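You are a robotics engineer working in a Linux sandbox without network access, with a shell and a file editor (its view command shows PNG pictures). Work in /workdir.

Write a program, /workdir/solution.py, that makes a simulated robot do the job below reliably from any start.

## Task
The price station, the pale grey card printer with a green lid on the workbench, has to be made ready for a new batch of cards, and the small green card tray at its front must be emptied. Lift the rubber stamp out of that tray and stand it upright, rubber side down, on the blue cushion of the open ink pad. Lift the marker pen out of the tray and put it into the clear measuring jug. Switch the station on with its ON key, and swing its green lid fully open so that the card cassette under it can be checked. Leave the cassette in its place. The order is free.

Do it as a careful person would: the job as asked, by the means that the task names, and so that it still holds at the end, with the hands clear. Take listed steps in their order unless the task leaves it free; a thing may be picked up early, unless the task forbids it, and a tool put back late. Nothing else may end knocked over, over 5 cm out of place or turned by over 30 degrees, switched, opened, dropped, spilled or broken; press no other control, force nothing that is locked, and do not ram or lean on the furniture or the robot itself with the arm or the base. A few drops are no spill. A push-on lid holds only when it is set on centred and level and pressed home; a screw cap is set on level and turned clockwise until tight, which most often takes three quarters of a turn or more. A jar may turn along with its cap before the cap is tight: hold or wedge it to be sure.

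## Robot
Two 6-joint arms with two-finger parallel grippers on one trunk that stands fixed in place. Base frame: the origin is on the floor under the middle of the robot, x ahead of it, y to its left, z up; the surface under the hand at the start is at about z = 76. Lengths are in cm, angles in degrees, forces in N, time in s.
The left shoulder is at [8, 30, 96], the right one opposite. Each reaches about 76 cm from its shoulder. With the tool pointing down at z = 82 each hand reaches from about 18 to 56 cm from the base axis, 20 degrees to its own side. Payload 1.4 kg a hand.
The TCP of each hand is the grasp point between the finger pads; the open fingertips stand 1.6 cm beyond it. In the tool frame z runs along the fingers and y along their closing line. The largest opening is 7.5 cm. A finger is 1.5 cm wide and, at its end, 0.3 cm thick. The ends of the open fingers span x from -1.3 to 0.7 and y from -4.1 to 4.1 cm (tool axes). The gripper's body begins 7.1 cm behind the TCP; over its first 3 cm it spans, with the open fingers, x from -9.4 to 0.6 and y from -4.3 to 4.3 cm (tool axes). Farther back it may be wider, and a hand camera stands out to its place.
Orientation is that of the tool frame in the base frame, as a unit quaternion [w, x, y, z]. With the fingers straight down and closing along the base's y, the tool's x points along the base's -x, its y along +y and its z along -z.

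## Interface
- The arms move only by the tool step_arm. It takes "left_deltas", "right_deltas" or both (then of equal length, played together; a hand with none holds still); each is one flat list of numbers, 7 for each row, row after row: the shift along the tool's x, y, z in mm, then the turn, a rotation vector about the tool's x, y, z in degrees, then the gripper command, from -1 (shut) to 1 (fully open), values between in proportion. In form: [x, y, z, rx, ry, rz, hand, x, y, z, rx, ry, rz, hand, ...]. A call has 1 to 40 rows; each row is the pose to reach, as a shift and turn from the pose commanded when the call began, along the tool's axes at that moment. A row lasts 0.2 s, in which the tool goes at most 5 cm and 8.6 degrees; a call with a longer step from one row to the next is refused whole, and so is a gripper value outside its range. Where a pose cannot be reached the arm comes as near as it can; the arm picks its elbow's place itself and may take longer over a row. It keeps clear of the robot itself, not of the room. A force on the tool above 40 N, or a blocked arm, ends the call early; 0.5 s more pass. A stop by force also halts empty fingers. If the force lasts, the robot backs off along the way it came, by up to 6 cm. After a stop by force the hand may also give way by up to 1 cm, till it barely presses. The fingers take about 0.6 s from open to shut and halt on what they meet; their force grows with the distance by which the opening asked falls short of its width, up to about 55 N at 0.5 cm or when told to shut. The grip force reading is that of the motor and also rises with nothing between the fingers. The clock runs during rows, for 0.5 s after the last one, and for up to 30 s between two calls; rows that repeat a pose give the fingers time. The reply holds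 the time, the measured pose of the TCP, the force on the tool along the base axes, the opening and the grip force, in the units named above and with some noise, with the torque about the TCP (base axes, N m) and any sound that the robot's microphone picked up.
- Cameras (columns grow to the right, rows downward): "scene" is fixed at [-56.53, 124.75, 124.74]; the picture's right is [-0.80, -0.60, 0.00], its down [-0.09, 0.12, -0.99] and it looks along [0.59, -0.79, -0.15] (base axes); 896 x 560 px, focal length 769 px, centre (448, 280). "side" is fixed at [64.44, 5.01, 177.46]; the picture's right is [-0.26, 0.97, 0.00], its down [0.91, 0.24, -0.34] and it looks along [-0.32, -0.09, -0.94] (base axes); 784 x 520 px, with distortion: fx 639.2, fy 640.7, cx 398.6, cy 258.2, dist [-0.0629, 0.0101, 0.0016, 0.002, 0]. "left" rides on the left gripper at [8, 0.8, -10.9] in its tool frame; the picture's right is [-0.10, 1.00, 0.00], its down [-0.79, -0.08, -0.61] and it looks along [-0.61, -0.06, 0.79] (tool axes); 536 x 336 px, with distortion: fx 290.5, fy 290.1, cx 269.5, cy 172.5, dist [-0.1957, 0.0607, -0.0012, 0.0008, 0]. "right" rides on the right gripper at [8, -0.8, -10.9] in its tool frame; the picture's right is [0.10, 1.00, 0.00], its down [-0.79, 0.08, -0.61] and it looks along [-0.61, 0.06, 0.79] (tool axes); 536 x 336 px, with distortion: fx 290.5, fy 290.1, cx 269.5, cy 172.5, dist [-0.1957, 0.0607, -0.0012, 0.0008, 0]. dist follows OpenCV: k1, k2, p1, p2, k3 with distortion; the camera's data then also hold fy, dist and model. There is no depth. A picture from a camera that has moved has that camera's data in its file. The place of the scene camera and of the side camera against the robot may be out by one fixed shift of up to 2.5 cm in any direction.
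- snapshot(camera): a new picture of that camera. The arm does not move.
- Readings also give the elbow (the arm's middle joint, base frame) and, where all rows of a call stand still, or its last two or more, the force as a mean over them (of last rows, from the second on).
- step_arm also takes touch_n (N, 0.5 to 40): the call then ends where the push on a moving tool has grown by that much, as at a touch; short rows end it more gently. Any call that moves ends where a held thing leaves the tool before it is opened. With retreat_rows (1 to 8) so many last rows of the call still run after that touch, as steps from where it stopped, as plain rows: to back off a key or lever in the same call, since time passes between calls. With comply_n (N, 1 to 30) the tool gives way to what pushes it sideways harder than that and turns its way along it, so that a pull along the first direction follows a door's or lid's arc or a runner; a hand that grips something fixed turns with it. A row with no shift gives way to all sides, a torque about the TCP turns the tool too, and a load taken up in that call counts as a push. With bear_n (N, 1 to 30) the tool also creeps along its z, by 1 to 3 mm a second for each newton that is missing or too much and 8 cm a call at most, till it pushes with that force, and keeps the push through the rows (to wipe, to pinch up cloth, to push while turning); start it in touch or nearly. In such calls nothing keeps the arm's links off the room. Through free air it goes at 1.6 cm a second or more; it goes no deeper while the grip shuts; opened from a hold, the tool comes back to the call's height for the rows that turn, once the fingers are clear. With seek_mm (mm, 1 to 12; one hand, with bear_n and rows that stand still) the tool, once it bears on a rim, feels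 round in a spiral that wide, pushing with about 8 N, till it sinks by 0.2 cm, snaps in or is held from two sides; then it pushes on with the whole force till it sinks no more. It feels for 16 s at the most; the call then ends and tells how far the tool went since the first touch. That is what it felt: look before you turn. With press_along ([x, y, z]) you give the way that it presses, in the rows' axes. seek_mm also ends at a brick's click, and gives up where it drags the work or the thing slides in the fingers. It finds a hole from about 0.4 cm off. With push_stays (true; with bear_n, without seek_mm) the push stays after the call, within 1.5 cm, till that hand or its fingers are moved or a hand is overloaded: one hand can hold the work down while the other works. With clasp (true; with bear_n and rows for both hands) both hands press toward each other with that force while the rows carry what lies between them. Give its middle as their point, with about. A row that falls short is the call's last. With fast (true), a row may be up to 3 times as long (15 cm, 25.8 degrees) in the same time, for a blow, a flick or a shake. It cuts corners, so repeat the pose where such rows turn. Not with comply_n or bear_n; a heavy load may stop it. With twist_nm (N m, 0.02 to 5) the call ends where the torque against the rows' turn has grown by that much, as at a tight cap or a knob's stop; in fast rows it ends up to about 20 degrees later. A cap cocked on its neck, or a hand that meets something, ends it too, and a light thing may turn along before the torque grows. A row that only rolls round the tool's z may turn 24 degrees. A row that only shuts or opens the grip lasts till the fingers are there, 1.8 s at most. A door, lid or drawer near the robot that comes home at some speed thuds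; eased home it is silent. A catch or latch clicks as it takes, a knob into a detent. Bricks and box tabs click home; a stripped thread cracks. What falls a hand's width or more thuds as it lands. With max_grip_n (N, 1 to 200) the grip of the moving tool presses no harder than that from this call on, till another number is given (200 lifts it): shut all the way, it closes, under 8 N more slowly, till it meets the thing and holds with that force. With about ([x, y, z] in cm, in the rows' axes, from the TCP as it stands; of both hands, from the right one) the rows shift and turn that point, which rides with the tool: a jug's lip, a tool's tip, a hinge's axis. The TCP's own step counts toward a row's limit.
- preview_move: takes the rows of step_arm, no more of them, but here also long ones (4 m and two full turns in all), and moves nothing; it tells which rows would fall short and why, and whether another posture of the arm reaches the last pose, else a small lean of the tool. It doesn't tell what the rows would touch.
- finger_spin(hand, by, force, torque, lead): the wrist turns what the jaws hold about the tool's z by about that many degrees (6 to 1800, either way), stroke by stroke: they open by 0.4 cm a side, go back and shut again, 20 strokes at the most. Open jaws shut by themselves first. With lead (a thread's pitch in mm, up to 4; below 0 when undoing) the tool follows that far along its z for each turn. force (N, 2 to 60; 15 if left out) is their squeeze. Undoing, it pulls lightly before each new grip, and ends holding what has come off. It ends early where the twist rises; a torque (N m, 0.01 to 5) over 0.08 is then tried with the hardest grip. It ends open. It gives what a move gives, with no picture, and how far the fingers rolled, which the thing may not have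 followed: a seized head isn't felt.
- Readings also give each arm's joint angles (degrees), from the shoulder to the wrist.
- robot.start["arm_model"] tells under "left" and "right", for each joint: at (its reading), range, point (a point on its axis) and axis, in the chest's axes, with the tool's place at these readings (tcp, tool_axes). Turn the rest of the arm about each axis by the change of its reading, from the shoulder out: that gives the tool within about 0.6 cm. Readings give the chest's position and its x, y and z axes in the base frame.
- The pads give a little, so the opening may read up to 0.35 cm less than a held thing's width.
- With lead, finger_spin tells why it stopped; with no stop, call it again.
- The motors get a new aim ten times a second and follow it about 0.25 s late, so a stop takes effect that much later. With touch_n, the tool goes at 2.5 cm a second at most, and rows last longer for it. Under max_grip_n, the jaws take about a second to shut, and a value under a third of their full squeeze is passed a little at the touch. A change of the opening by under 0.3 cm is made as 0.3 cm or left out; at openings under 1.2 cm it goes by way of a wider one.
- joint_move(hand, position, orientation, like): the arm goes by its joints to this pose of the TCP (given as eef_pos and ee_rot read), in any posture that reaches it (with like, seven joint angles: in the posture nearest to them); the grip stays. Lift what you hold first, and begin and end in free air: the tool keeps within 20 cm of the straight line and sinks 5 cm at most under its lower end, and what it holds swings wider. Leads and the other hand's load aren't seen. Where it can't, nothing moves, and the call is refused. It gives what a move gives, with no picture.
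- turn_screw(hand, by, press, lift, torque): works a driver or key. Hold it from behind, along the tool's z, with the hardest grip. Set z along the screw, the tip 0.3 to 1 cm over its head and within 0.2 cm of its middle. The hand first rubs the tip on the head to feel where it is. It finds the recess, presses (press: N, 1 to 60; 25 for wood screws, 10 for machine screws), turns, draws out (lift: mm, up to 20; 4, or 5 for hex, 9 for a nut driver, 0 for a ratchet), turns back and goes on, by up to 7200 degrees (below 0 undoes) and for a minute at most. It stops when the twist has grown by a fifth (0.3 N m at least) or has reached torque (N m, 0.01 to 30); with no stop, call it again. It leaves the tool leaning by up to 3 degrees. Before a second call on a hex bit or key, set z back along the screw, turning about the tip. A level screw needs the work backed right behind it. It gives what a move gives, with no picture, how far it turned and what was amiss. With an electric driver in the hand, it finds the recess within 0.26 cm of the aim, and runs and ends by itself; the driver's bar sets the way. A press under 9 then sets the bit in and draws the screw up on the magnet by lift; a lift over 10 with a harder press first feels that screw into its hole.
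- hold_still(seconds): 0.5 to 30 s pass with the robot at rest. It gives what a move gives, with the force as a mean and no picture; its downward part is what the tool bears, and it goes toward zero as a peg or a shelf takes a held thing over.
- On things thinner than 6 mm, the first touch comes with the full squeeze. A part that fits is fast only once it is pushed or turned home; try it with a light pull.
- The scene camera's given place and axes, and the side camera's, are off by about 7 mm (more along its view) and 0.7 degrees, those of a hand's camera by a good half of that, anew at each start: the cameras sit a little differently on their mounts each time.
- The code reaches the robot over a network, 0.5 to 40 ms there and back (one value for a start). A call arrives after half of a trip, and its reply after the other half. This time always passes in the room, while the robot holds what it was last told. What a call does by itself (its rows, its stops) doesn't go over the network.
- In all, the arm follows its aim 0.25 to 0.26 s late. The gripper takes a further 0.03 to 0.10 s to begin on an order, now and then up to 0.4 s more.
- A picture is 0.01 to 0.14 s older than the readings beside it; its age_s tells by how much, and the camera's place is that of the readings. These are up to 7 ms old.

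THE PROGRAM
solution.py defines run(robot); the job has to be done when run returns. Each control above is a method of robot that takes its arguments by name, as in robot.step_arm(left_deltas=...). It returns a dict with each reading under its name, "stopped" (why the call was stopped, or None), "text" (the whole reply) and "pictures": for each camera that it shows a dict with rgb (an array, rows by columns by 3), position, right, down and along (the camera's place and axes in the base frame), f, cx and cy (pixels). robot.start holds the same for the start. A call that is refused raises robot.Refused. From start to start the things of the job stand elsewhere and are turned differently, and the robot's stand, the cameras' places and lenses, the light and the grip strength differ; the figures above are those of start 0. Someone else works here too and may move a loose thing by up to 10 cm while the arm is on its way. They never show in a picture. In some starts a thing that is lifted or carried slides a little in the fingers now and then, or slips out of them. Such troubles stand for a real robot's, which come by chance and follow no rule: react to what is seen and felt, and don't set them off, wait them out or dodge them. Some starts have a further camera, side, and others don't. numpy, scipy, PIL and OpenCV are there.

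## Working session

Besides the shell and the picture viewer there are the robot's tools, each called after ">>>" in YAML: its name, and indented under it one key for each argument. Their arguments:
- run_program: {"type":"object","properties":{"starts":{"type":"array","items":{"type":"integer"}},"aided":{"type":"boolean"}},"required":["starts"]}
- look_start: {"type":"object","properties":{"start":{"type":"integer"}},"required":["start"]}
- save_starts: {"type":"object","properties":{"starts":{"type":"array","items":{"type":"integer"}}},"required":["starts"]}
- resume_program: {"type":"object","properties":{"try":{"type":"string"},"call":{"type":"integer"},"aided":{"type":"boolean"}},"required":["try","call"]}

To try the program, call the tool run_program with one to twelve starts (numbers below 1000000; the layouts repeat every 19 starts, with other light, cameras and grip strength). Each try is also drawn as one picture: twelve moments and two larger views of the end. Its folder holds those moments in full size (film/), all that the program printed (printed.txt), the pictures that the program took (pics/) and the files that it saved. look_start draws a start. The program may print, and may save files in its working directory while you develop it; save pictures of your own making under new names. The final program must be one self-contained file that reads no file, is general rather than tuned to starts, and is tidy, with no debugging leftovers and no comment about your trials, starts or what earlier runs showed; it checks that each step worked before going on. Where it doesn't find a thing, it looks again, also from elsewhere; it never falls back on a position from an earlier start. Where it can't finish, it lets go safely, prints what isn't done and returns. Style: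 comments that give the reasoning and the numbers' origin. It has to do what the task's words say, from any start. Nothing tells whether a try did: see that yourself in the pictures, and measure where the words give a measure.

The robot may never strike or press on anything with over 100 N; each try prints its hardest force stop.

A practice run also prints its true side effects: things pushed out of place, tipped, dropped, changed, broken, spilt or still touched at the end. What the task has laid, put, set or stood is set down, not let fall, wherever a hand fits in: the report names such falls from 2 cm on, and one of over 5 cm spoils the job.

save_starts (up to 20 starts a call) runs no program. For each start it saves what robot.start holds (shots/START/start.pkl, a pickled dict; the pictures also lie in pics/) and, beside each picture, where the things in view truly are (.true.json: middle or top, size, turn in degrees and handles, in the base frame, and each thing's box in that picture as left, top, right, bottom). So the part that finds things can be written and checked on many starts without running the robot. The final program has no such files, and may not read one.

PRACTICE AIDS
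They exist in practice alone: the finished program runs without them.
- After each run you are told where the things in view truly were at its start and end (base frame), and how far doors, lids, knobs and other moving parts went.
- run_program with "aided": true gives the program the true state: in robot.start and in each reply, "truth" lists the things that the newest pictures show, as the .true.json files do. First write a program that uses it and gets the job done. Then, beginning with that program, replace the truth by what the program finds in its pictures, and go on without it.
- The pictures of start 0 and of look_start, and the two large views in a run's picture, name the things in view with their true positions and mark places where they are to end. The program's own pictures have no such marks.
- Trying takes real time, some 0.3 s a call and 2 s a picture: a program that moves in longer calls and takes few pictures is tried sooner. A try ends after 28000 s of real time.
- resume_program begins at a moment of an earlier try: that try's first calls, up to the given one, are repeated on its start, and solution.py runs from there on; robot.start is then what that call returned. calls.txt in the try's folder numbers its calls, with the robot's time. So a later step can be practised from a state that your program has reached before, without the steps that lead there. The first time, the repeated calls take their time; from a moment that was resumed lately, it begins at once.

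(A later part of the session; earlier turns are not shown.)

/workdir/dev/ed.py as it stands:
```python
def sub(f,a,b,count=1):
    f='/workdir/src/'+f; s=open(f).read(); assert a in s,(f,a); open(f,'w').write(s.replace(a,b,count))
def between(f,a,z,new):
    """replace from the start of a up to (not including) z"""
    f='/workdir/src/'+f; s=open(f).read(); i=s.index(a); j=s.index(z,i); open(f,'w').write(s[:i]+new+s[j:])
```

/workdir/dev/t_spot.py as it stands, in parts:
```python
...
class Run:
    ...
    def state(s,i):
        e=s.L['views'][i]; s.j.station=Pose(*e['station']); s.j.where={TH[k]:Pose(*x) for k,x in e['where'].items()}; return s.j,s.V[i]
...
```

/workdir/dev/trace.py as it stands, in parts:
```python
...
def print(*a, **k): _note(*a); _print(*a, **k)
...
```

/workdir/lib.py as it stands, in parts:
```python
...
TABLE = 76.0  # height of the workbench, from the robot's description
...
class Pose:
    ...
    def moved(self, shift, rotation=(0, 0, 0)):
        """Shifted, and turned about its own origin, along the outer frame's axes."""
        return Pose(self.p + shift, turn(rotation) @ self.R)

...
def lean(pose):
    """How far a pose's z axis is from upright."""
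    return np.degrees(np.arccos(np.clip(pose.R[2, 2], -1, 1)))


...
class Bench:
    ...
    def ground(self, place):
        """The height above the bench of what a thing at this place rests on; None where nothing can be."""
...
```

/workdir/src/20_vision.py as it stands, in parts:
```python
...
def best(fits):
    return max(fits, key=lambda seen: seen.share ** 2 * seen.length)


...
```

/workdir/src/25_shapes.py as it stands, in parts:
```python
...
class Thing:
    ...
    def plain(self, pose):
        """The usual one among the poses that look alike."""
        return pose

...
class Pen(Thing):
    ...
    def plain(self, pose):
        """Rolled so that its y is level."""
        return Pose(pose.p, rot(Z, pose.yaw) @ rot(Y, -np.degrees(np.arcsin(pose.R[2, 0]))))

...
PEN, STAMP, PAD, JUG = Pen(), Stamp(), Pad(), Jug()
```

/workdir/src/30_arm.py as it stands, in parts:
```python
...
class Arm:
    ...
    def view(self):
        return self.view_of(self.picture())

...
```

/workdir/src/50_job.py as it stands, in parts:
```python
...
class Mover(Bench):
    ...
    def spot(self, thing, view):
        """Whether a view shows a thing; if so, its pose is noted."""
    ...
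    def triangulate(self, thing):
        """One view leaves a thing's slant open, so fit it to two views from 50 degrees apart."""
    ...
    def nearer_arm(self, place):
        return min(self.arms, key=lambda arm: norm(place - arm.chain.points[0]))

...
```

```bash
cd /workdir && cat src/40_world.py src/50_job.py
```

```text
# --------------------------------------------------------------------------------------------------
# The bench: what stands where, and how a hand gets about without touching it
# --------------------------------------------------------------------------------------------------
class Unfinished(Exception):
    """A step cannot be completed; the text says why."""


def block(pose, x0, x1, y0, y1, z0, z1):
    """An obstacle, as the function that gives points' distances from it."""
    middle, half = np.array([x0 + x1, y0 + y1, z0 + z1]) / 2, np.array([x1 - x0, y1 - y0, z1 - z0]) / 2

    def distance(points):
        beyond = abs(pose.inverse(points) - middle) - half
        return norm(beyond.clip(0)) + beyond.max(-1).clip(max=0)
    return distance


def tube(centre, inner, outer, top):
    """An upright tube that ends at the height `top`."""
    def distance(points):
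        beside = abs(norm(points[..., :2] - centre[:2]) - (inner + outer) / 2) - (outer - inner) / 2
        above = points[..., 2] - top
        return np.hypot(beside.clip(0), above.clip(0)) + np.maximum(beside, above).clip(max=0)
    return distance


class Bench:
    """The things' last seen poses, and the two arms that move among them."""

    def __init__(self, robot):
        self.left, self.right = self.arms = Arm(robot, "left"), Arm(robot, "right")
        self.station = None
        self.lid_angle = 0
        self.where = {}

    def other(self, arm):
        return self.left if arm is self.right else self.right

    def ground(self, place):
        """The height above the bench of what a thing at this place rests on; None where nothing can be."""
        x, y, _ = self.station.inverse(place)
        reached = min(norm((place - arm.chain.points[0])[:2]) for arm in self.arms) < 76
        if not reached or place[0] < 14 or (x > -2 and abs(y) < 9):
            return None
        if -9.6 < x < -2 and abs(y) < 6.2:
            return TRAY_FLOOR
        on_pad = PAD in self.where and (abs(self.where[PAD].inverse(place)[:2]) < (5.5, 3.6)).all()
        return PAD.top if on_pad else 0

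    def obstacles(self, but=()):
        """Everything that stands still, `but` for the things that the hand is to touch."""
        found = [block(Pose(), -12, 15, -47, 47, 80, 87.5)]  # the robot's own plate, then its columns
        found += [tube(arm.chain.points[0], -5, 5, 100) for arm in self.arms]
        if self.station is None:
            return found + [block(Pose(), 15, 100, -60, 60, 0, TABLE + 19)]  # as tall as the station, anywhere
        # The tray counts as lower than it is, since fingertips have to go into it.
        found += [block(self.station, -9.6, 0, -6.2, 6.2, 0, 1.9), block(self.station, -2.4, 18, -9.2, 9.2, 0, 12.8),
                  block(self.station, 1.2, 18, -9.2, 9.2, 0, 14.7), block(self.station, 12, 18, -9.2, 9.2, 0, 18.6),
                  block(self.station @ lid(self.lid_angle), 1.2, 11.6, -7, 7, 13.4, 14.7)]
        for thing, pose in self.where.items():
            if thing not in but:
                found += thing.obstacles(pose)
        return found

    def clearance(self, tools, points, obstacles, floor=TABLE):
        """For each tool pose, how near the hand's points come to an obstacle or to the height `floor`."""
        placed = np.array([tool(points) for tool in tools], np.float32)
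        return np.min([(placed[..., 2] - floor).min(1), *(distance(placed).min(1) for distance in obstacles)], 0)

    def elbow_room(self, arm, postures):
        """For each posture, the distance to the other arm beyond the 12 cm at which the robot halts both."""
        other = self.other(arm)
        return norm(arm.chain.skeletons(postures)[:, :, None] - other.chain.skeletons(other.angles)).min((1, 2)) - 12

    def way(self, arm, goal):
        """The lowest of a few ways to a pose that keeps 3 cm from everything, as postures."""
        here = arm.pose
        start, end = arm.angles, arm.chain.solve([goal])[0][0]
        ways = [[end]]
        for height in (5, 10, 16):
            over_start, over_end = arm.chain.solve([here.moved(height * Z), goal.moved(height * Z)])[0]
            ways += [[over_start, end], [over_end, end], [over_start, over_end, end]]
        # Leaning back from the shoulder lifts the hand and draws it in; turning there alone gets it past the other arm.
        ways += [[start - back, end - back, end] for back in np.outer((15, 30), (0, 1, 0, 0, 0, 0))]
        ways += [[np.append(end[0], start[1:]), end], [np.append(start[0], end[1:]), end]]
        points, obstacles = arm.points, self.obstacles()

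        def shortfall(way):
            postures = arm.sweep(way, 1.5, start)
            room = self.clearance(arm.chain.poses(postures), points, obstacles, TABLE + 0.5)
            ramp = 0.3 * np.arange(len(room))  # the ends may lie nearer than that, so the need grows from them
            return sum(max(0, (np.minimum(np.minimum(gap[0] + ramp, gap[-1] + ramp[::-1]) - 0.3, 3) - gap).max())
                       for gap in (room, self.elbow_room(arm, postures)))

        return min(ways, key=shortfall)

    def travel(self, arm, goal):
        """Take the hand to a pose.  A joint's limit may cut a move short, so it is taken up again."""
        for _ in range(3):
            way = self.way(arm, goal)
            arm.follow(way, pace=2.0 if arm.load else 3.0)
            if norm(arm.pose.p - arm.chain.poses(way[-1])[0].p) < 3.5:
                return
        raise Mishap(f"the {arm.hand} arm does not get where it should")

    def view(self, arm):
        """A view from an arm's camera, less what the other hand and the hands' loads hide."""
        view = arm.view()
        view.hide(self.other(arm).pose(hand_points(self.other(arm).opening)))
        for holder in self.arms:
            for part in holder.load.thing.parts if holder.load else ():
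                view.hide((holder.pose @ holder.load.grip.inverse)(part.points), margin=8)
        return view

    def look(self, arm, target, distance=30, tilt=15, swing=0):
        """Point an arm's camera at a place, as near to the wished stance as it can, and take a view.

        `swing` turns the line of sight about the place, from the one that starts at the arm's base.
        The place is put 24 degrees off the fingers' direction, in the picture's unhidden upper half.
        """
        heading = bearing(target - arm.chain.points[0]) + swing
        changes = np.array(list(itertools.product((0, 5, 10, 16, 24), range(-20, 31, 10), range(-45, 46, 15))))
        tools = [Pose.pinned((8, 0, -10.9) + (distance + farther) * rot(Y, -24) @ Z, target, pointing(tilt + up, heading + round_))
                 for farther, up, round_ in changes]
        postures, joint_room = arm.chain.solve(tools)
        room = np.minimum(self.clearance(tools, arm.points, self.obstacles(), TABLE + 1), self.elbow_room(arm, postures))
        ease = np.minimum(np.minimum(joint_room / 8, room / 3), 1)
        self.travel(arm, tools[np.argmax(ease - norm(changes / (100, 200, 300)))])
        return self.view(arm)

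    # ---------------------------------------------------------------------------------- calibration
    def sight_station(self, arm, view):
        """The station's pose in a view, allowing for an arm that still points some degrees wrong."""
        guesses, tool = [] if self.station is None else [self.station], arm.pose.p
        for pixel in view.blobs(lambda red, green, blue: (green - red > 0.4) & (green > blue)):
            label = view.onto(pixel, TABLE + ON_LABEL[2])
            if label is None:
                continue
            for error in itertools.product((-4, 0, 4), (-4, 0, 4), (0,)):
                place = view.onto(pixel, (tool + turn(error) @ (label - tool))[2])
                guesses += [Pose.pinned(ON_LABEL, place, turn(error) @ rot(Z, yaw)) for yaw in range(-45, 46, 5)]
        parts, length = (FRONT, 40) if self.lid_angle else (STATION, 70)  # half of the whole outline
        fits = [seen for seen in search(view, parts, guesses, (2, 2, 2, 5, 5, 8)) if seen.share > 0.65 and seen.length > length]
        return max(fits, key=lambda seen: seen.share).pose if fits else None

    def adjust(self, sightings):
        """Find the joint errors under which all sightings show one level station in one place."""
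        def misses(unknown):
            station = Pose.level(*unknown[12:])
            terms = [unknown[:12] / np.tile((1, 3, 3, 3, 1, 3), 2), [(unknown[14] - TABLE) / 0.3]]
            for arm, readings, seen in sightings:
                read, true = arm.chain.poses([readings, readings + unknown[:12].reshape(2, 6)[self.arms.index(arm)]])
                shift, rotation = (true @ seen @ DECK).gap_to(station @ DECK)  # the fits are surest about the deck
                terms += [shift / 0.15, rotation / 0.4, (true.p - read.p) / 1.2]  # the fingertips are off by mm only
            return np.concatenate(terms)

        arm, readings, seen = sightings[0]
        first = arm.chain.poses(readings)[0] @ seen
        solution = least_squares(misses, [*np.zeros(12), *first.p, first.yaw]).x
        self.left.errors, self.right.errors = solution[:12].reshape(2, 6)
        self.station = Pose.level(*solution[12:])

    def calibrate(self):
        """Calibrate both cameras and both arms, and find the station on the way."""
        pictures = {arm: [arm.reply["pictures"][arm.hand]] for arm in self.arms}
        for arm in self.arms:
            # Straight up first: the fingers begin low, perhaps even within the jug.
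            arm.slide(Pose((*arm.pose.p[:2], TABLE + 24), arm.pose.R), pace=2)
            pictures[arm].append(arm.picture())
        sightings = []
        for arm in (self.right, self.left):
            inward = -np.sign(arm.chain.points[0][1])
            self.travel(arm, Pose((32, -14 * inward, TABLE + 25), pointing(3, 55 * inward)))  # over the bench
            arm.calibrate_camera([*pictures[arm], arm.picture()])
            count, places = 0, itertools.cycle([(55, -12), (55, 12), (55, -35), (55, 35)])
            for stance in [(36, 20, 0), (32, 20, -30 * inward), (26, 35, -15 * inward), (38, 10, 15 * inward),
                           (30, 25, 0), (34, 30, -20 * inward), (32, 15, -10 * inward)]:
                target = np.array([*next(places), TABLE + 8]) if self.station is None else self.station((-3, 0, 8))
                seen = self.sight_station(arm, self.look(arm, target, *stance))
                if seen is not None:
                    sightings.append((arm, arm.readings, arm.pose.inverse @ seen))
                    self.adjust(sightings)
                    count += 1
                if count == 3:
                    break
            if not count:
                raise Unfinished(f"the {arm.hand} hand's camera did not find the price station")
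            self.park(arm)

    def park(self, arm):
        """Swing an arm out to its own side, high over the bench and out of the other's way."""
        shoulder = arm.chain.points[0]
        outward = 55 * np.sign(shoulder[1])
        parked = Pose((*(shoulder + 30 * rot(Z, outward) @ X)[:2], TABLE + 27), pointing(25, outward))
        if norm(arm.pose.p - parked.p) > 5:
            self.travel(arm, parked)


# --------------------------------------------------------------------------------------------------
# Finding and moving the loose things
# --------------------------------------------------------------------------------------------------
Goal = namedtuple("Goal", "over final cost")  # a thing's pose before it is lowered, and after
Plan = namedtuple("Plan", "worth arm grip stop")  # grip: the tool's pose in the thing's frame; stop: a Goal on the way
HOVER = 4.5  # a hand pauses this far over its work to look: the open fingertips then clear the knob
LOOSE = (1.5, 1.5, 1.5, 12, 12, 12)  # the slack for fitting a thing that need not lie flat


def resting(pose):
    return Goal(pose.moved(HOVER * Z), pose, 0)


class Mover(Bench):

    def __init__(self, robot):
        super().__init__(robot)
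        self.hints = {}  # where to look first for a thing whose pose is not known
        self.fallen = set()  # things that a hand has disturbed without setting them down: they may lie at any slant

    def spot(self, thing, view):
        """Whether a view shows a thing; if so, its pose is noted."""
        view, fallen = thing.telling(view), thing in self.fallen
        fits = search(view, thing.parts, thing.guesses(view, self.ground, fallen), LOOSE if fallen else thing.slack, thing.spread)
        if thing is PEN and JUG in self.where and view.shows(self.where[JUG](JUG.spot)):
            fits += search(view, PEN.parts, JUG.pens(self.where[JUG]), (1, 1, 0.5, 8, 8, 8))
        if thing in self.where:
            again = fit([view], thing.parts, self.where[thing], thing.slack)
            fits.append(again._replace(share=again.share + 0.07))  # what was there before needs less proof
        fits = [seen for seen in fits if thing.believes(seen)]
        if fits:
            self.where[thing] = thing.plain(best(fits).pose)
        return bool(fits)

    def triangulate(self, thing):
        """One view leaves a thing's slant open, so fit it to two views from 50 degrees apart."""
        first = self.where[thing]
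        views = list(self.views_of(first.p, [(24, 10, -25), (24, 10, 25)]))
        guesses = [first] + [self.where[thing] for view in views if self.spot(thing, view)]
        seen = best(fit(views, thing.parts, guess.moved(rise * Z), LOOSE, reach=18) for guess in guesses for rise in (-1.5, 0, 1.5))
        if seen.share < 0.5:
            raise Mishap(f"two views of the {thing.name} do not agree")
        self.where[thing] = thing.plain(seen.pose)
        self.fallen.remove(thing)

    def nearer_arm(self, place):
        return min(self.arms, key=lambda arm: norm(place - arm.chain.points[0]))

    def make_way(self, arm):
        """Park the other arm, unless that would carry a load beyond the bench's edge."""
        if not self.other(arm).load:
            self.park(self.other(arm))

    def views_of(self, place, stances):
        """Views of a place from the nearer hand that is free."""
        arm = self.nearer_arm(place)
        arm = self.other(arm) if arm.load else arm
        self.make_way(arm)
        for stance in stances:
            yield self.look(arm, place, *stance)

    def survey(self):
        """Views of the bench from one place after another, the likeliest first."""
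        for x, y, distance, tilt in [(46, 18, 42, 10), (38, -4, 38, 5), (30, 18, 36, -5), (46, 38, 40, 10), (52, -1, 36, 15),
                                     (42, 2, 34, 10), (36, -20, 30, 0), (60, 22, 34, 20), (30, 42, 32, -5), (50, -28, 32, 10)]:
            yield from self.views_of(np.array([x, y, TABLE + 2]), [(distance, tilt)])

    def find(self, thing):
        """Look for a thing where it should be, and then all over the bench.  Gives the view that shows it."""
        place = self.where[thing](thing.spot) if thing in self.where else self.hints.get(thing)
        close = [] if place is None else self.views_of(place, [(thing.distance, 15, 0), (thing.distance + 8, 5, 25)])
        for view in itertools.chain(close, self.survey()):
            if self.spot(thing, view):
                return view
        raise Unfinished(f"the {thing.name} is nowhere to be seen")

    def clutter(self):
        """An obstacle that stands for all of the front of the bench that is not seen to be bare wood."""
        corner = np.array([10, -40])
        cells = np.dstack([*(np.indices((60, 90)) + corner[:, None, None]), np.full((60, 90), TABLE)])
        bare = np.zeros(cells.shape[:2], bool)
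        for view in itertools.islice(self.survey(), 1, 3):
            red, green, blue = np.moveaxis(np.log(cv2.blur(view.colours(view.project(cells)), (2, 2))), -1, 0)
            wood = view.shows(cells) & (abs(red - blue) < 0.15) & (abs(red - green) < 0.1)
            if wood.any():
                bare |= wood & (abs(green - np.median(green[wood])) < 0.6)
        # Closing the small gaps overlooks the stains and knots in the wood.
        bare = cv2.morphologyEx(bare.astype(np.uint8), cv2.MORPH_CLOSE, np.ones((3, 3)))
        room = cv2.distanceTransform(np.pad(bare[1:-1, 1:-1], 1), cv2.DIST_L2, 5)

        def distance(points):
            i, j = np.moveaxis((points[..., :2] - corner).round().astype(int).clip(0, (59, 89)), -1, 0)
            return np.hypot(room[i, j], (points[..., 2] - TABLE - 3).clip(0))  # flat things, up to a sponge's height
        return distance

    def near_handle(self, tools, points):
        """From 0 for tool poses 1.5 cm clear of where the jug's handle may be, to 1 for those in its ring."""
        handle = [JUG.handle(self.where[JUG])] if JUG in self.where else []
        return (1 - self.clearance(tools, points, handle, floor=0) / 1.5).clip(0, 1)

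    def ease(self, arm, thing, over, final, extra=()):
        """How comfortable it is to lower the hand from each tool pose to its partner.

        1 means 12 degrees to the joints' limits and 1.5 cm to everything else; below 0 it is impossible.
        """
        points, obstacles = hand_points(thing.opening), self.obstacles(but=[thing]) + list(extra)
        ease = np.min([self.clearance(tools, points, obstacles, floor=0) for tools in (over, final)], 0) / 1.5
        body = points[points[:, 2] < -3]  # the fingertips are meant to come near the bench
        ease = np.minimum(ease, self.clearance(final, body, [], floor=TABLE) / 1.2).clip(max=1)
        for tools in (final, over):
            hopeful = np.flatnonzero(ease > 0)
            if len(hopeful):
                ease[hopeful] = np.minimum(ease[hopeful], arm.chain.solve([tools[i] for i in hopeful])[1] / 12)
        return ease - 0.5 * self.near_handle(final, points)

    def worths(self, arm, thing, grips, goals, extra=()):
        """A table of how well an arm serves each goal (columns) with each grip (rows)."""
        pairs = list(itertools.product(grips, goals))
        ease = self.ease(arm, thing, [goal.over @ grip for grip, goal in pairs],
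                         [goal.final @ grip for grip, goal in pairs], extra)
        return ease.reshape(len(grips), len(goals)) - [goal.cost for goal in goals]

    def plan(self, thing, goals):
        """Choose arm and grip to take a thing to a goal, or else to a bare place from which that can be done."""
        pose = self.where[thing]
        grips, costs = zip(*thing.grips(pose))
        take = {arm: self.worths(arm, thing, grips, [resting(pose)])[:, 0] - costs for arm in self.arms}
        give = {arm: self.worths(arm, thing, grips, goals).max(1) - costs for arm in self.arms}
        plans = [Plan(min(take[arm][i], give[arm][i]), arm, grip, None) for arm in self.arms for i, grip in enumerate(grips)]
        direct = max(plans, key=lambda plan: plan.worth)
        if direct.worth > 0.4:
            return direct

        clutter = self.clutter()
        rest = min(thing.rests, key=lambda rest: abs(lean(rest) - lean(pose)))
        places = [Pose.level(x, y, TABLE, yaw) @ rest
                  for x in range(22, 50, 3) for y in range(-24, 40, 3) for yaw in thing.turns[::3]]
        room = self.clearance(places, thing.corners, self.obstacles(but=[thing]) + [clutter], floor=0) / 4
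        stops = [resting(places[i]) for i in np.argsort(-room, kind="stable")[:max(50, (room > 0.6).sum())]]
        room = np.sort(room)[::-1][:len(stops)].clip(max=1)

        def leg(merits):
            """For each stop, the worth of the best of the twelve best grips, with its arm and grip."""
            top = sorted(((merit, k, i) for k, arm in enumerate(self.arms) for i, merit in enumerate(merits[arm])), reverse=True)[:12]
            top = [entry for entry in top if entry[0] > min(0, top[0][0] - 0.01)]
            table = [np.minimum(merit, self.worths(self.arms[k], thing, [grips[i]], stops, [clutter])[0]) for merit, k, i in top]
            return np.max(table, 0), [(self.arms[top[row][1]], grips[top[row][2]]) for row in np.argmax(table, 0)]

        (first, holds), (second, _) = leg(take), leg(give)
        detour = np.array([norm(stop.final.p - pose.p) for stop in stops])
        worth = np.min([first, second, room], 0) + 0.1 * (first + second + room) / 3 - detour / 500
        pick = worth.argmax()
        relay = Plan(worth[pick] - 0.1, *holds[pick], stops[pick])
        choice = max(direct, relay, key=lambda plan: plan.worth)
        if choice.worth < -0.3:
            raise Unfinished(f"no hand can get at the {thing.name} and take it where it belongs")
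        return choice

    def take(self, thing, arm, grip):
        """Look at a thing from just above its grip, close the fingers on it and lift it."""
        self.make_way(arm)
        arm.set_opening(thing.opening)
        planned = self.where[thing] @ grip
        self.travel(arm, planned.moved(HOVER * Z))
        spotted = self.spot(thing, self.view(arm))
        self.fallen.add(thing)
        if not spotted:
            raise Mishap(f"the {thing.name} is not under the hand")
        grip = min((other @ grip for other in thing.twins), key=lambda grip: norm((self.where[thing] @ grip).gap_to(planned)[1]))
        tool = self.where[thing] @ grip
        shift, rotation = planned.gap_to(tool)
        if norm(shift) > 2 or norm(rotation) > 12:
            raise Mishap(f"the {thing.name} has moved")
        arm.settle(tool.moved(2 * Z), within=0.4)
        arm.settle(tool)
        arm.set_opening(0)
        if not arm.holds(thing.width):
            arm.set_opening(thing.opening)
            arm.slide(tool.moved(HOVER * Z))
            raise Mishap(f"the fingers missed the {thing.name}")
        arm.load = Load(thing, grip, self.where.pop(thing))
        arm.slide(tool.moved(HOVER * Z))

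    def check_load(self, arm):
        """See how the load sits in the fingers now: it may have slid, or turned about their closing line."""
        thing, grip, home = arm.load
        view, tool = arm.view(), arm.pose
        if arm.emptied:
            raise Mishap(f"the {thing.name} has left the fingers")
        for turned in (0, -15, 15, -30, 30):  # the camera tells this turn poorly, so the least one that fits is taken
            seen = fit([view], thing.parts, tool @ Pose(R=rot(Y, turned)) @ grip.inverse, (0.7, 0.15, 0.5, 2, 4, 2), 16, tool)
            if seen.share > 0.6:
                arm.load = Load(thing, seen.pose.inverse @ tool, home)
                break

    def put(self, arm, goals, target=None):
        """Carry the load over the best of goals(), see that all is still as thought, and set it down."""
        def best_goal(staying):
            """`staying` is the worth given up for each degree that the hand need not turn."""
            options, (thing, grip, _) = goals(), arm.load
            worths = self.worths(arm, thing, [grip], options)[0]
            if target and worths.max() < -0.5:
                raise Mishap(f"the {target.name} is out of reach with the {thing.name} held like this")
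            turns = np.array([norm(arm.pose.gap_to(option.over @ grip)[1]) for option in options])
            return options[np.where(worths > 0.2, worths + staying * (180 - turns), worths).argmax()]

        goal = best_goal(0)
        for _ in range(5):
            self.travel(arm, goal.over @ arm.load.grip)
            if target and not self.spot(target, self.view(arm)):
                self.find(target)
                self.make_way(arm)
            self.check_load(arm)
            goal = best_goal(0.01)
            shift, rotation = arm.pose.gap_to(goal.over @ arm.load.grip)
            if norm(shift) < 4 and norm(rotation) < 35:
                return self.lower(arm, goal)
        raise Mishap(f"the {arm.load.thing.name} cannot be brought over its place")

    def lower(self, arm, goal):
        """The arm gives 2 N per cm, so going 0.7 cm too deep sets a thing down for sure and does no harm."""
        thing, grip, _ = arm.load
        over, final = goal.over @ grip, goal.final @ grip
        arm.settle(over, within=0.4)
        arm.settle(final.moved(Z), within=0.2, at_worst=3)  # if it has slid in the fingers, it is down already
        arm.slide(final.moved(-0.7 * Z), pace=0.5)
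        arm.set_opening(thing.opening)
        arm.load, self.where[thing] = None, goal.final
        self.fallen.discard(thing)
        arm.slide(final.moved(2 * Z))
        arm.slide(over.moved(2 * Z))

    def carry(self, thing, target, goals):
        """One lift of a thing: to its target, or to a place from which the next lift gets it there."""
        plan = self.plan(thing, goals())
        self.take(thing, plan.arm, plan.grip)
        if plan.stop:
            self.put(plan.arm, lambda: [plan.stop])
        else:
            self.put(plan.arm, goals, target)

    def arrived(self, thing, target):
        """Find a thing and its target anew, in one view if it shows both, and tell whether it is in place."""
        if not self.spot(target, self.find(thing)):
            self.find(target)
        if thing in self.fallen:
            self.triangulate(thing)
        return target.has(self.where[target].inverse @ self.where[thing])

    def free_hands(self):
        """After a mishap, a load goes back to where it lay; one that is gone is sought under the hand."""
        for arm in self.arms:
            if arm.load:
                arm.wait()
                thing, grip, home = arm.load
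                if arm.emptied:
                    arm.load, self.hints[thing] = None, np.array([*(arm.pose @ grip.inverse).p[:2], TABLE + 2])
                else:
                    self.put(arm, lambda: [resting(home)])
```

```bash
cd /workdir && cat src/60_steps.py; cat dev/log.py dev/trace.py dev/swap.py dev/ed.py dev/t_tri.py dev/t_spot.py
```

```text
# --------------------------------------------------------------------------------------------------
# The job
# --------------------------------------------------------------------------------------------------
class Job(Mover):

    def __init__(self, robot):
        super().__init__(robot)
        self.presses = 0

    def stamp_goals(self):
        """On the cushion's middle and along it; a turn of 10 degrees still leaves 1 cm on either side."""
        finals = [(self.where[PAD] @ Pose(R=rot(Z, flip + yaw)), abs(yaw) / 100) for flip in (0, 180) for yaw in (-10, 0, 10)]
        return [Goal(final.moved(3 * Z), final, cost) for final, cost in finals]

    def pen_goals(self):
        """Either end on the jug's floor, leaning away from the hand so that it sinks against the far wall."""
        jug, goals = self.where[JUG].p, []
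        for heading, upper, (slant, gap, cost) in itertools.product(
                range(-75, 91, 15), (1, -1), [(20, 0, 0), (12, 0, 0.05), (4, 0, 0.1), (-5, 1, 0.4), (-12, 2, 0.55)]):
            def standing(slant, foot):
                R = rot(Z, heading) @ rot(Y, slant - 90) @ rot(Z, 90 - 90 * upper)
                return Pose.pinned(-upper * PEN.end * X, jug + rot(Z, heading) @ foot, R)

            # The foot is set back so that the hand, 11.5 cm up the pen, is 1.5 cm past the jug's axis.
            back = np.clip(1.5 - 11.5 * np.sin(np.radians(slant)), -2.4, 2.4)
            final = standing(slant, (back, 0, JUG.floor + PEN.radius * np.sin(np.radians(abs(slant))) + gap))
            goals.append(Goal(standing(slant - 15, (0, 0, JUG.height + 2.5)), final, cost))
        return goals

    # ---------------------------------------------------------------------------------- the station
    @property
    def operator(self):
        """The arm that works the station."""
        return self.nearer_arm(self.station.p)

    def note_station(self, view):
        """Take the station's pose from a close view, which cancels what is left of the arm's errors."""
        parts = FRONT if self.lid_angle else STATION
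        seen = fit([view], parts, self.station, (0.7, 0.7, 0.7, 1, 1, 1.5), pivot=self.station @ DECK)
        pose = seen.pose if seen.share > 0.7 else self.sight_station(self.operator, view)
        if pose is None:
            raise Mishap("the price station does not look as it did")
        self.station = Pose(pose(DECK.p) - DECK.p, rot(Z, pose.yaw))

    def easiest(self, ways):
        """The first of some ways (tool poses in the station's frame) with room in the joints and round the hand."""
        points = hand_points(4.5)
        things = [obstacle for thing, pose in self.where.items() for obstacle in thing.obstacles(pose)]

        def ease(way):
            tools = [self.station @ tool for tool in way]
            joints, room = self.operator.chain.solve(tools)[1], self.clearance(tools, points, things)
            return min(joints.min() / 15, room.min() / 2, 1) - 0.5 * self.near_handle(tools, points).max()
        return max(ways, key=ease)

    def over_key(self):
        """Bring the shut fingers over the ON key; gives their pose on it, in the station's frame."""
        keys = [Pose.pinned(fingertip(tilt), ON_KEY, pointing(tilt, yaw)) for tilt in (25, 35, 45) for yaw in (10, 25, -10)]
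        key, over = self.easiest([(key, key.moved(3 * Z)) for key in keys])
        self.make_way(self.operator)
        self.travel(self.operator, self.station @ over)
        if not self.operator.emptied:
            self.operator.set_opening(0)
        return key

    def switched_on(self):
        """The dark display shows bright cyan letters when the station is on."""
        self.over_key()
        view = self.view(self.operator)
        self.note_station(view)
        screen = self.station(SCREEN)
        red, _, blue = view.colours(view.project(screen))[view.shows(screen)].T
        return ((blue > 4 * np.median(blue)) & (blue > 1.5 * red)).mean() > 0.02

    def press_key(self):
        """The key toggles, and a bounce counts twice.  So touch it gently, then press and let go briskly."""
        arm, key = self.operator, self.station @ self.over_key()
        force = min(9 + 3 * (self.presses // 2), 18)  # the arm counts as blocked from about 20 N on
        self.presses += 1
        arm.settle(key.moved(2.5 * Z), within=0.3)
        touching, clear = arm.chain.solve([key, key.moved(3 * Z)])[0]
        pressing = touching + arm.strained(-force * Z) - arm.angles
        arm.follow(arm.sweep([touching], 0.3, arm.angles)[1:] + [pressing, pressing, touching, clear], pace=3)

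    def lid_is_open(self):
        """Fit the lid's outline about its hinge; that is good to about 4 degrees."""
        for view in self.views_of(self.station((5, 0, 15)), [(30, 25, 0), (28, 10, 25)]):
            self.note_station(view)
            hinge = self.station @ Pose(HINGE)
            seen = best(fit([view], LID, self.station @ lid(angle), (0.2, 0.2, 0.2, 0.3, 6, 0.3), pivot=hinge)
                        for angle in range(0, 97, 8))
            if seen.share > 0.55:
                return turn_of(self.station.R.T @ seen.pose.R)[1] > LID_STOP - 5
        return False

    def raise_lid(self):
        """Prise the lid off its catch by opening the fingers under its tab, then push it round to its stop.

        A pull that frees the catch would drag the station along; the fingers' force stays within it.
        """
        def way(R):
            """The shut fingertips over the labels, on them, and then under the lid as it swings."""
            places = [(-1.5, 0, 15), (0, 0, 13.1), *(lid(angle)(LID_INSIDE) for angle in np.linspace(20, LID_STOP, 10))]
            return [Pose.pinned(TIPS, np.array(place), R) for place in places]

        def advance(x, most):
            """Straight ahead, until the fingertips are so far along the station."""
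            arm.slide(arm.pose.moved(min(x - station.inverse(arm.pose(TIPS))[0], most) * station.R @ X), pace=0.5)

        arm = self.operator
        over, on_deck, *swing = self.easiest([way(pointing(tilt, yaw, roll)) for tilt in (70, 62)
                                              for yaw in (0, 10, -10) for roll in (90, -90)])
        self.make_way(arm)
        arm.set_opening(0)
        self.travel(arm, self.station @ over)
        self.note_station(self.view(arm))
        station, self.lid_angle = self.station, LID_STOP
        try:
            arm.settle(station @ on_deck)
            arm.slide(station @ on_deck.moved(-1.1 * Z), pace=0.5)  # aiming under the deck keeps them down on it
            advance(2.4, 3)  # under the tab, and short of the lid's rim
            upward = arm.pose.R[:, 1] * np.sign(arm.pose.R[2, 1])
            for opening in (1.5, 3, 4.5):  # the hand rises by half of that, so the lower finger stays on the deck
                arm.grip = 2 * opening / FULL_OPENING - 1
                arm.follow(arm.chain.solve([arm.pose.moved(0.75 * upward)])[0], max_grip_n=200)
            if arm.opening < 3:
                raise Mishap("the lid's catch did not give")
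            arm.set_opening(0)  # the lid stays at about 28 degrees, held by its hinge's friction
            arm.settle(station @ swing[0], within=0.3)
            arm.follow(arm.chain.solve([station @ tool for tool in swing[1:]])[0])
            # The soft arm trails by the hinge's drag, which these steps take up.  At the stop each adds
            # under 1 N: far from the 10 N at which the station slides.
            for _ in range(5):
                advance(lid(LID_STOP + 3)(LID_INSIDE)[0], 1.5)
        finally:
            arm.slide(arm.pose.moved(-9 * station.R @ X))

    # ---------------------------------------------------------------------------------- the whole
    def achieve(self, done, act, tries):
        """Act until a look shows that a step is done."""
        for left in range(tries, -1, -1):
            try:
                self.free_hands()
                if done():
                    return
                if left:
                    act()
            except Mishap as trouble:
                print(f"Looking again: {trouble}.")
        raise Unfinished(f"{tries} tries did not bring it about")

    def work(self):
        """Do the steps, and give those that are not done, each with its reason."""
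        pen = ("put the pen into the jug", lambda: self.arrived(PEN, JUG), lambda: self.carry(PEN, JUG, self.pen_goals), 8)
        stamp = ("stand the stamp on the ink pad", lambda: self.arrived(STAMP, PAD), lambda: self.carry(STAMP, PAD, self.stamp_goals), 8)
        key = ("switch the station on", self.switched_on, self.press_key, 10)
        cover = ("open the lid", self.lid_is_open, self.raise_lid, 4)
        self.calibrate()
        self.hints = {PEN: self.station(TRAY), STAMP: self.station(TRAY)}
        for thing in (STAMP, PAD):  # they are in the way of the pen
            with contextlib.suppress(Unfinished):
                self.find(thing)
        undone = {}
        # The key comes before the lid, which hides the display.  The loose things get a second look at the end.
        for name, *step in (pen, stamp, key, cover, pen, stamp):
            try:
                self.achieve(*step)
                undone.pop(name, None)
            except Unfinished as reason:
                undone[name] = reason
        return undone

    def leave(self):
        """Set down what is still held, and draw both hands back."""
        with contextlib.suppress(Unfinished):
            self.achieve(lambda: True, None, 2)
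        for arm in self.arms:
            with contextlib.suppress(Mishap):
                self.park(arm)


def run(robot):
    job = Job(robot)
    try:
        undone = job.work()
    except (Mishap, Unfinished, robot.Refused) as reason:
        undone = {"do the job": reason}
    job.leave()
    for name, reason in undone.items():
        print(f"Not done: could not {name}, because {reason}.")
    if not undone:
        print("Done: the pen is in the jug, the stamp is on the ink pad, the station is on and its lid is open.")


# ---- development logging (not part of the final program)
import pickle as _pickle, time as _time, traceback as _tb
np.set_printoptions(precision=2, suppress=True, linewidth=170)
LOG = []; CALLS = []
TRUTH = {}
class _Proxy:
    def __init__(s, robot):
        s._r = robot; s.start = robot.start; s.Refused = robot.Refused; s.n = 0; s._truth(robot.start)
    def _truth(s, r):
        for t in r.get('truth') or []: TRUTH[t['name']] = t
    def __getattr__(s, k):
        f = getattr(s._r, k)
        def call(**kw):
            r = f(**kw); s.n += 1; s._truth(r)
            if k != 'snapshot': CALLS.append((s.n, k, {a: b for a, b in kw.items()}, {a: b for a, b in r.items() if a not in ('pictures', 'truth')}))
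            if r.get('stopped'): print('   [call %d %s stopped: %s]' % (s.n, k, r['stopped']))
            for line in r.get('text', '').split('\n'):
                if 'heard' in line and 'click' not in line: print('   [call %d %s]' % (s.n, line))
            return r
        return call
_view = Arm.view
def _logged_view(arm):
    picture = arm.picture(); v = arm.view_of(picture)
    LOG.append(dict(hand=arm.hand, call=arm.robot.n, picture={k: x for k, x in picture.items() if k != 'rgb'},
                    png=cv2.imencode('.png', picture['rgb'])[1], reply={k: x for k, x in arm.reply.items() if k not in ('pictures', 'truth', 'text')},
                    errors=arm.errors.copy(), mount=arm.mount_error.copy(), bench=arm.bench, truth=dict(TRUTH), where={t.name: (p.p, p.R) for t, p in BENCH[0].where.items()},
                    loads={a.hand: (a.load.thing.name, a.load.grip.p, a.load.grip.R) for a in BENCH[0].arms if a.load},
                    station=None if BENCH[0].station is None else (BENCH[0].station.p, BENCH[0].station.R)))
    v.index = len(LOG) - 1
    return v
Arm.view = _logged_view
BENCH = [None]
_binit = Bench.__init__
def _bench_init(s, robot): _binit(s, robot); BENCH[0] = s
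Bench.__init__ = _bench_init
def _logged(body):
    def run(robot):
        t = _time.time(); p = _Proxy(robot)
        try: body(p)
        except Exception: _tb.print_exc(file=__import__('sys').stdout)
        b = BENCH[0]
        _pickle.dump(dict(views=LOG, calls=CALLS, start={k: x for k, x in robot.start.items() if k != 'pictures'}, errors={a.hand: a.errors for a in b.arms},
                          station=None if b.station is None else (b.station.p, b.station.R)), open('log.pkl', 'wb'))
        print('calls', p.n, 'views', len(LOG), 'real s', round(_time.time() - t), 'cpu', round(_time.process_time()))
    return run

# ---- development tracing
def _wrap(cls, name, after):
    f = getattr(cls, name)
    def g(s, *a, **k):
        r = f(s, *a, **k); after(s, r, *a, **k); return r
    setattr(cls, name, g)
def _n(s): return s.left.robot.n
def _f(a): return ' '.join('%.1f' % x for x in a)
VERB = []
def _note(*a): VERB.append(' '.join(map(str, a)))
_wrap(Mover, 'spot', lambda s, r, t, v: _note(_n(s), 'spot', t.name, 'v%d' % getattr(v, 'index', -1), r, r and _f([*s.where[t].p, s.where[t].yaw, lean(s.where[t])])))
_wrap(Mover, 'plan', lambda s, r, t, g: _note(_n(s), 'plan', t.name, '%.2f' % r.worth, r.arm.hand, _f(r.grip.p), r.stop and _f([*r.stop.final.p, r.stop.final.yaw])))
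_wrap(Mover, 'take', lambda s, r, t, arm, g: _note(_n(s), 'took', t.name, arm.opening))
_wrap(Mover, 'check_load', lambda s, r, arm: _note(_n(s), 'load', _f(arm.load.grip.p), _f(turn_of(arm.load.grip.R)), arm.opening))
_wrap(Mover, 'lower', lambda s, r, arm, g: _note(_n(s), 'lowered', _f(g.final.p), g.cost))
_wrap(Mover, 'arrived', lambda s, r, t, g: _note(_n(s), 'arrived', t.name, r, _f((s.where[g].inverse @ s.where[t]).p)))
_wrap(Job, 'note_station', lambda s, r, v: _note(_n(s), 'station v%d' % v.index, _f([*s.station.p, s.station.yaw])))
_wrap(Job, 'switched_on', lambda s, r: _note(_n(s), 'on', r, s.presses))
_wrap(Job, 'lid_is_open', lambda s, r: _note(_n(s), 'lid', r))
_wrap(Job, 'raise_lid', lambda s, r: _note(_n(s), 'raised'))
_wrap(Bench, 'calibrate', lambda s, r: _note(_n(s), 'calibrated', _f([*s.station.p, s.station.yaw]), _f(s.left.errors), '|', _f(s.right.errors)))
_print = print
def print(*a, **k): _note(*a); _print(*a, **k)
_run = run
def _body(robot):
    try: _run(robot)
    finally: open('trace.txt', 'w').write('\n'.join(VERB) + '\n'); _print('presses', BENCH[0].presses)
run = _logged(_body)
_wrap(Mover, 'triangulate', lambda s, r, t: _note(_n(s), 'triangulated', t.name, _f([*s.where[t].p, s.where[t].yaw, lean(s.where[t])])))

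# ---- experiment: stamp first, and only that
def _work(self):
    self.calibrate(); self.hints = {PEN: self.station(TRAY), STAMP: self.station(TRAY)}; self.find(PEN); self.find(JUG)
    self.achieve(lambda: self.arrived(STAMP, PAD), lambda: self.carry(STAMP, PAD, self.stamp_goals), 6); return {}
Job.work = _work
def sub(f,a,b,count=1):
    f='/workdir/src/'+f; s=open(f).read(); assert a in s,(f,a); open(f,'w').write(s.replace(a,b,count))
def between(f,a,z,new):
    """replace from the start of a up to (not including) z"""
    f='/workdir/src/'+f; s=open(f).read(); i=s.index(a); j=s.index(z,i); open(f,'w').write(s[:i]+new+s[j:])
from t_spot import *
import time
for d,t,ids in (('013_start8',PEN,(13,14)),('013_start8',PEN,(14,19)),('013_start7',PEN,(14,18)),('013_start8',STAMP,(72,73))):
    R=Run(d); G=[]; t0=time.time()
    for i in ids:
        j,v=R.state(i); j.where.pop(t,None); j.fallen={t}; f=search(v,t.parts,t.guesses(v,j.ground,True),LOOSE); s=best(f); G.append(s.pose)
        print(d,i,'%.2f/%.0f'%(s.share,s.length),s.pose.p,round(s.pose.yaw),round(lean(t.plain(s.pose))))
    V=[R.V[i] for i in ids]
    F=[fit(V,t.parts,g.moved(r*Z),LOOSE,18) for g in G for r in (-1.5,0,1.5)]
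    for s in F: print('    %.2f/%.0f'%(s.share,s.length),s.pose.p,round(s.pose.yaw),round(lean(t.plain(s.pose))),s.pose(-6.75*X)[2].round(2))
    print(time.time()-t0)
from rp import *
import re
TH={t.name:t for t in (PEN,STAMP,PAD,JUG)}
def spots(d):
    """(thing, view index, result) of each spot call in a run"""
    for l in open(f'/workdir/runs/{d}/trace.txt'):
        m=re.match(r'\d+ spot (.*) v(\d+) (True|False)',l)
        if m: yield TH[m[1]],int(m[2]),m[3]=='True'
class Run:
    def __init__(s,d):
        s.d=d; s.b,s.V=load(d); s.L=pickle.load(open(f'/workdir/runs/{d}/log.pkl','rb'))
        r=Fake(); r.start=s.L['start']; s.j=Job(r)
    def state(s,i):
        e=s.L['views'][i]; s.j.station=Pose(*e['station']); s.j.where={TH[k]:Pose(*x) for k,x in e['where'].items()}; return s.j,s.V[i]
    def fits(s,t,i):
        j,v=s.state(i); v=t.telling(v); f=t.search(v,j.ground)
        if t in j.where: f.append(fit(v,t.parts,j.where[t],t.slack))
        if t is PEN and JUG in j.where: f+=search(v,PEN.parts,JUG.pens(j.where[JUG]),(1,1,.5,8,8,8))
        return v,sorted(f,key=lambda f:-f.share**2*f.length)
if __name__=='__main__':
    ims=[];lab=[]
    for a in sys.argv[1:]:
        d,n,ids=a.split(':'); R=Run(d); t=dict(pen=PEN,stamp=STAMP,pad=PAD,jug=JUG)[n]
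        for i in map(int,ids.split(',')):
            v,f=R.fits(t,i); print(d,i,' | '.join('%.2f/%.0f %s'%(x.share,x.length,x.pose.p.round(1)) for x in f[:3]))
            if f:
                im=draw(v,t.parts,f[0].pose,s=2); im[cv2.resize(v.clear,None,fx=2,fy=2,interpolation=0)==0]//=2
                ims.append(crop(im,v,f[0].pose(t.spot),120,100)); lab.append(f'{d[4:]} {i}')
    mont(ims,'/workdir/v/a.png',3,1,labels=lab)
```

```bash
cd /workdir/dev && python3 t_tri.py; ls /workdir/runs | tail -20
```

```text
013_start8 13 0.87/33 [48.67 -9.29 78.58] 0 15
013_start8 14 0.92/35 [48.66 -9.34 78.38] 0 16
    0.81/62 [48.8  -9.19 78.19] -1 18 76.09
    0.81/62 [48.79 -9.19 78.2 ] -1 18 76.09
    0.81/62 [48.79 -9.19 78.2 ] -1 18 76.09
    0.81/62 [48.8  -9.18 78.2 ] -1 18 76.1
    0.81/62 [48.8  -9.19 78.2 ] -1 18 76.11
    0.81/62 [48.79 -9.19 78.21] -1 18 76.1
1.1505963802337646
013_start8 14 0.92/35 [48.66 -9.34 78.38] 0 16
013_start8 19 0.89/32 [48.59 -9.05 78.53] 0 15
    0.69/51 [49.06 -8.89 77.74] 0 16 75.85
    0.54/41 [49.06 -8.9  77.73] 0 16 75.85
    0.56/42 [49.07 -8.89 77.73] 0 16 75.83
    0.43/32 [49.01 -8.91 77.84] 0 16 75.93
    0.53/39 [49.09 -8.9  77.71] 0 17 75.79
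    0.67/50 [49.04 -8.91 77.77] 0 16 75.86
1.067864179611206
013_start7 14 0.95/36 [42.62 -9.25 78.81] -4 15
013_start7 18 0.94/34 [42.49 -9.24 78.77] -4 14
    0.92/68 [42.62 -9.24 78.73] -4 16 76.88
    0.92/68 [42.61 -9.24 78.73] -4 16 76.88
    0.92/68 [42.62 -9.24 78.73] -4 16 76.88
    0.92/68 [42.62 -9.24 78.73] -4 16 76.88
    0.92/68 [42.61 -9.24 78.73] -4 16 76.88
    0.92/68 [42.61 -9.24 78.73] -4 16 76.88
1.0738146305084229
013_start8 72 0.74/23 [54.8  -9.33 79.63] -8 91
013_start8 73 0.74/24 [55.45 -9.14 78.72] -8 92
    0.67/43 [55.41 -9.14 78.75] -8 91 79.03
    0.65/42 [55.41 -9.14 78.75] -8 91 79.04
    0.64/41 [55.4  -9.15 78.77] -8 91 79.05
    0.65/42 [55.42 -9.14 78.73] -8 91 79.04
    0.65/42 [55.41 -9.14 78.75] -8 91 79.04
    0.65/42 [55.41 -9.15 78.76] -8 91 79.04
2.1714606285095215
006_start5
006_start8
007_start0
008_start0
009_start0
010_start0
010_start1
010_start2
011_start0
011_start2
012_start0
012_start1
012_start2
012_start3
013_start3
013_start4
013_start5
013_start6
013_start7
013_start8
```

View /workdir/start0/pics/000_side.png

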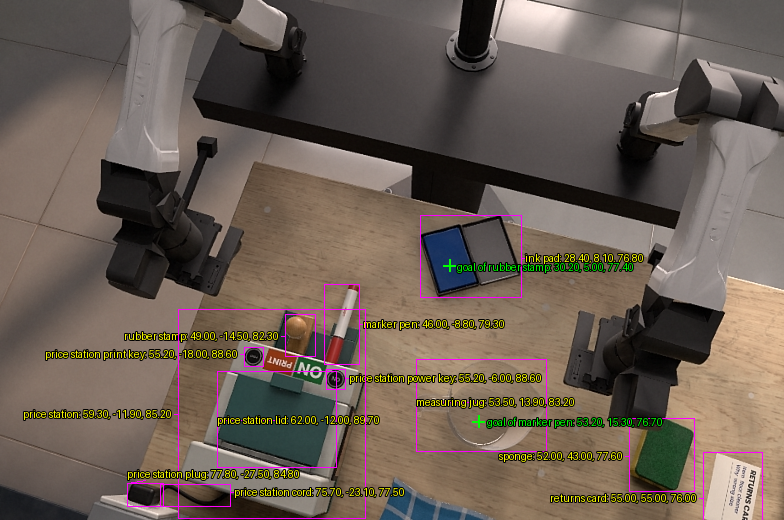

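```bash
cd /workdir/dev && cp -r ../src ../src_ctx4 && python3 - <<'E'
from ed import *
between('50_job.py','    def triangulate(self, thing):','    def nearer_arm(self, place):','''    def grounded(self, thing, pose, view):
        """A view tells a slanted thing's distance to about 1 cm only, so slide it along the line of sight till it rests."""
        points = pose(thing.points)
        heights = points[:, 2] - TABLE
        gaps = heights - [self.ground(point) or 0 for point in points]
        gap = np.where(gaps > -1.5, gaps, heights).min()  # a point far under the tray's floor is beside the tray
        sight = pose.p - view.camera.p
        return pose.moved(-gap * sight / sight[2]) if abs(gap) < 1.5 else pose

''')
sub('50_job.py','''        if fits:
            self.where[thing] = thing.plain(best(fits).pose)
        return bool(fits)
''','''        if fits:
            pose = thing.plain(best(fits).pose)
            self.where[thing] = self.grounded(thing, pose, view) if fallen else pose
        return bool(fits)
''')
sub('50_job.py','''        if thing in self.fallen:
            self.triangulate(thing)
''','''        self.fallen.discard(thing)
''')
E
sed -i '/triangulate/d' trace.py
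cat > t_gr.py <<'E'
from t_spot import *
for d,t,ids in (('013_start8',PEN,(13,14,19)),('013_start7',PEN,(14,18)),('013_start8',STAMP,(72,73))):
    R=Run(d)
    for i in ids:
        j,v=R.state(i); j.where.pop(t,None); j.fallen={t}; ok=j.spot(t,v); p=j.where.get(t)
        print(d,i,ok,p and (p.p.round(2),round(p.yaw),round(lean(p))))
E
cd .. && ./build.sh dev/log.py dev/trace.py && cd dev && python3 t_gr.py
```

```text
013_start8 13 True (array([48.54, -9.36, 78.77]), 0, 15)
013_start8 14 True (array([48.51, -9.56, 78.74]), 0, 16)
013_start8 19 True (array([48.34, -9.11, 78.78]), 0, 15)
013_start7 14 True (array([42.64, -9.24, 78.77]), -4, 15)
013_start7 18 True (array([42.46, -9.25, 78.81]), -4, 14)
013_start8 72 True (array([54.47, -9.47, 80.06]), -8, 91)
013_start8 73 True (array([ 54.6 , -10.02,  80.18]), -8, 92)
```

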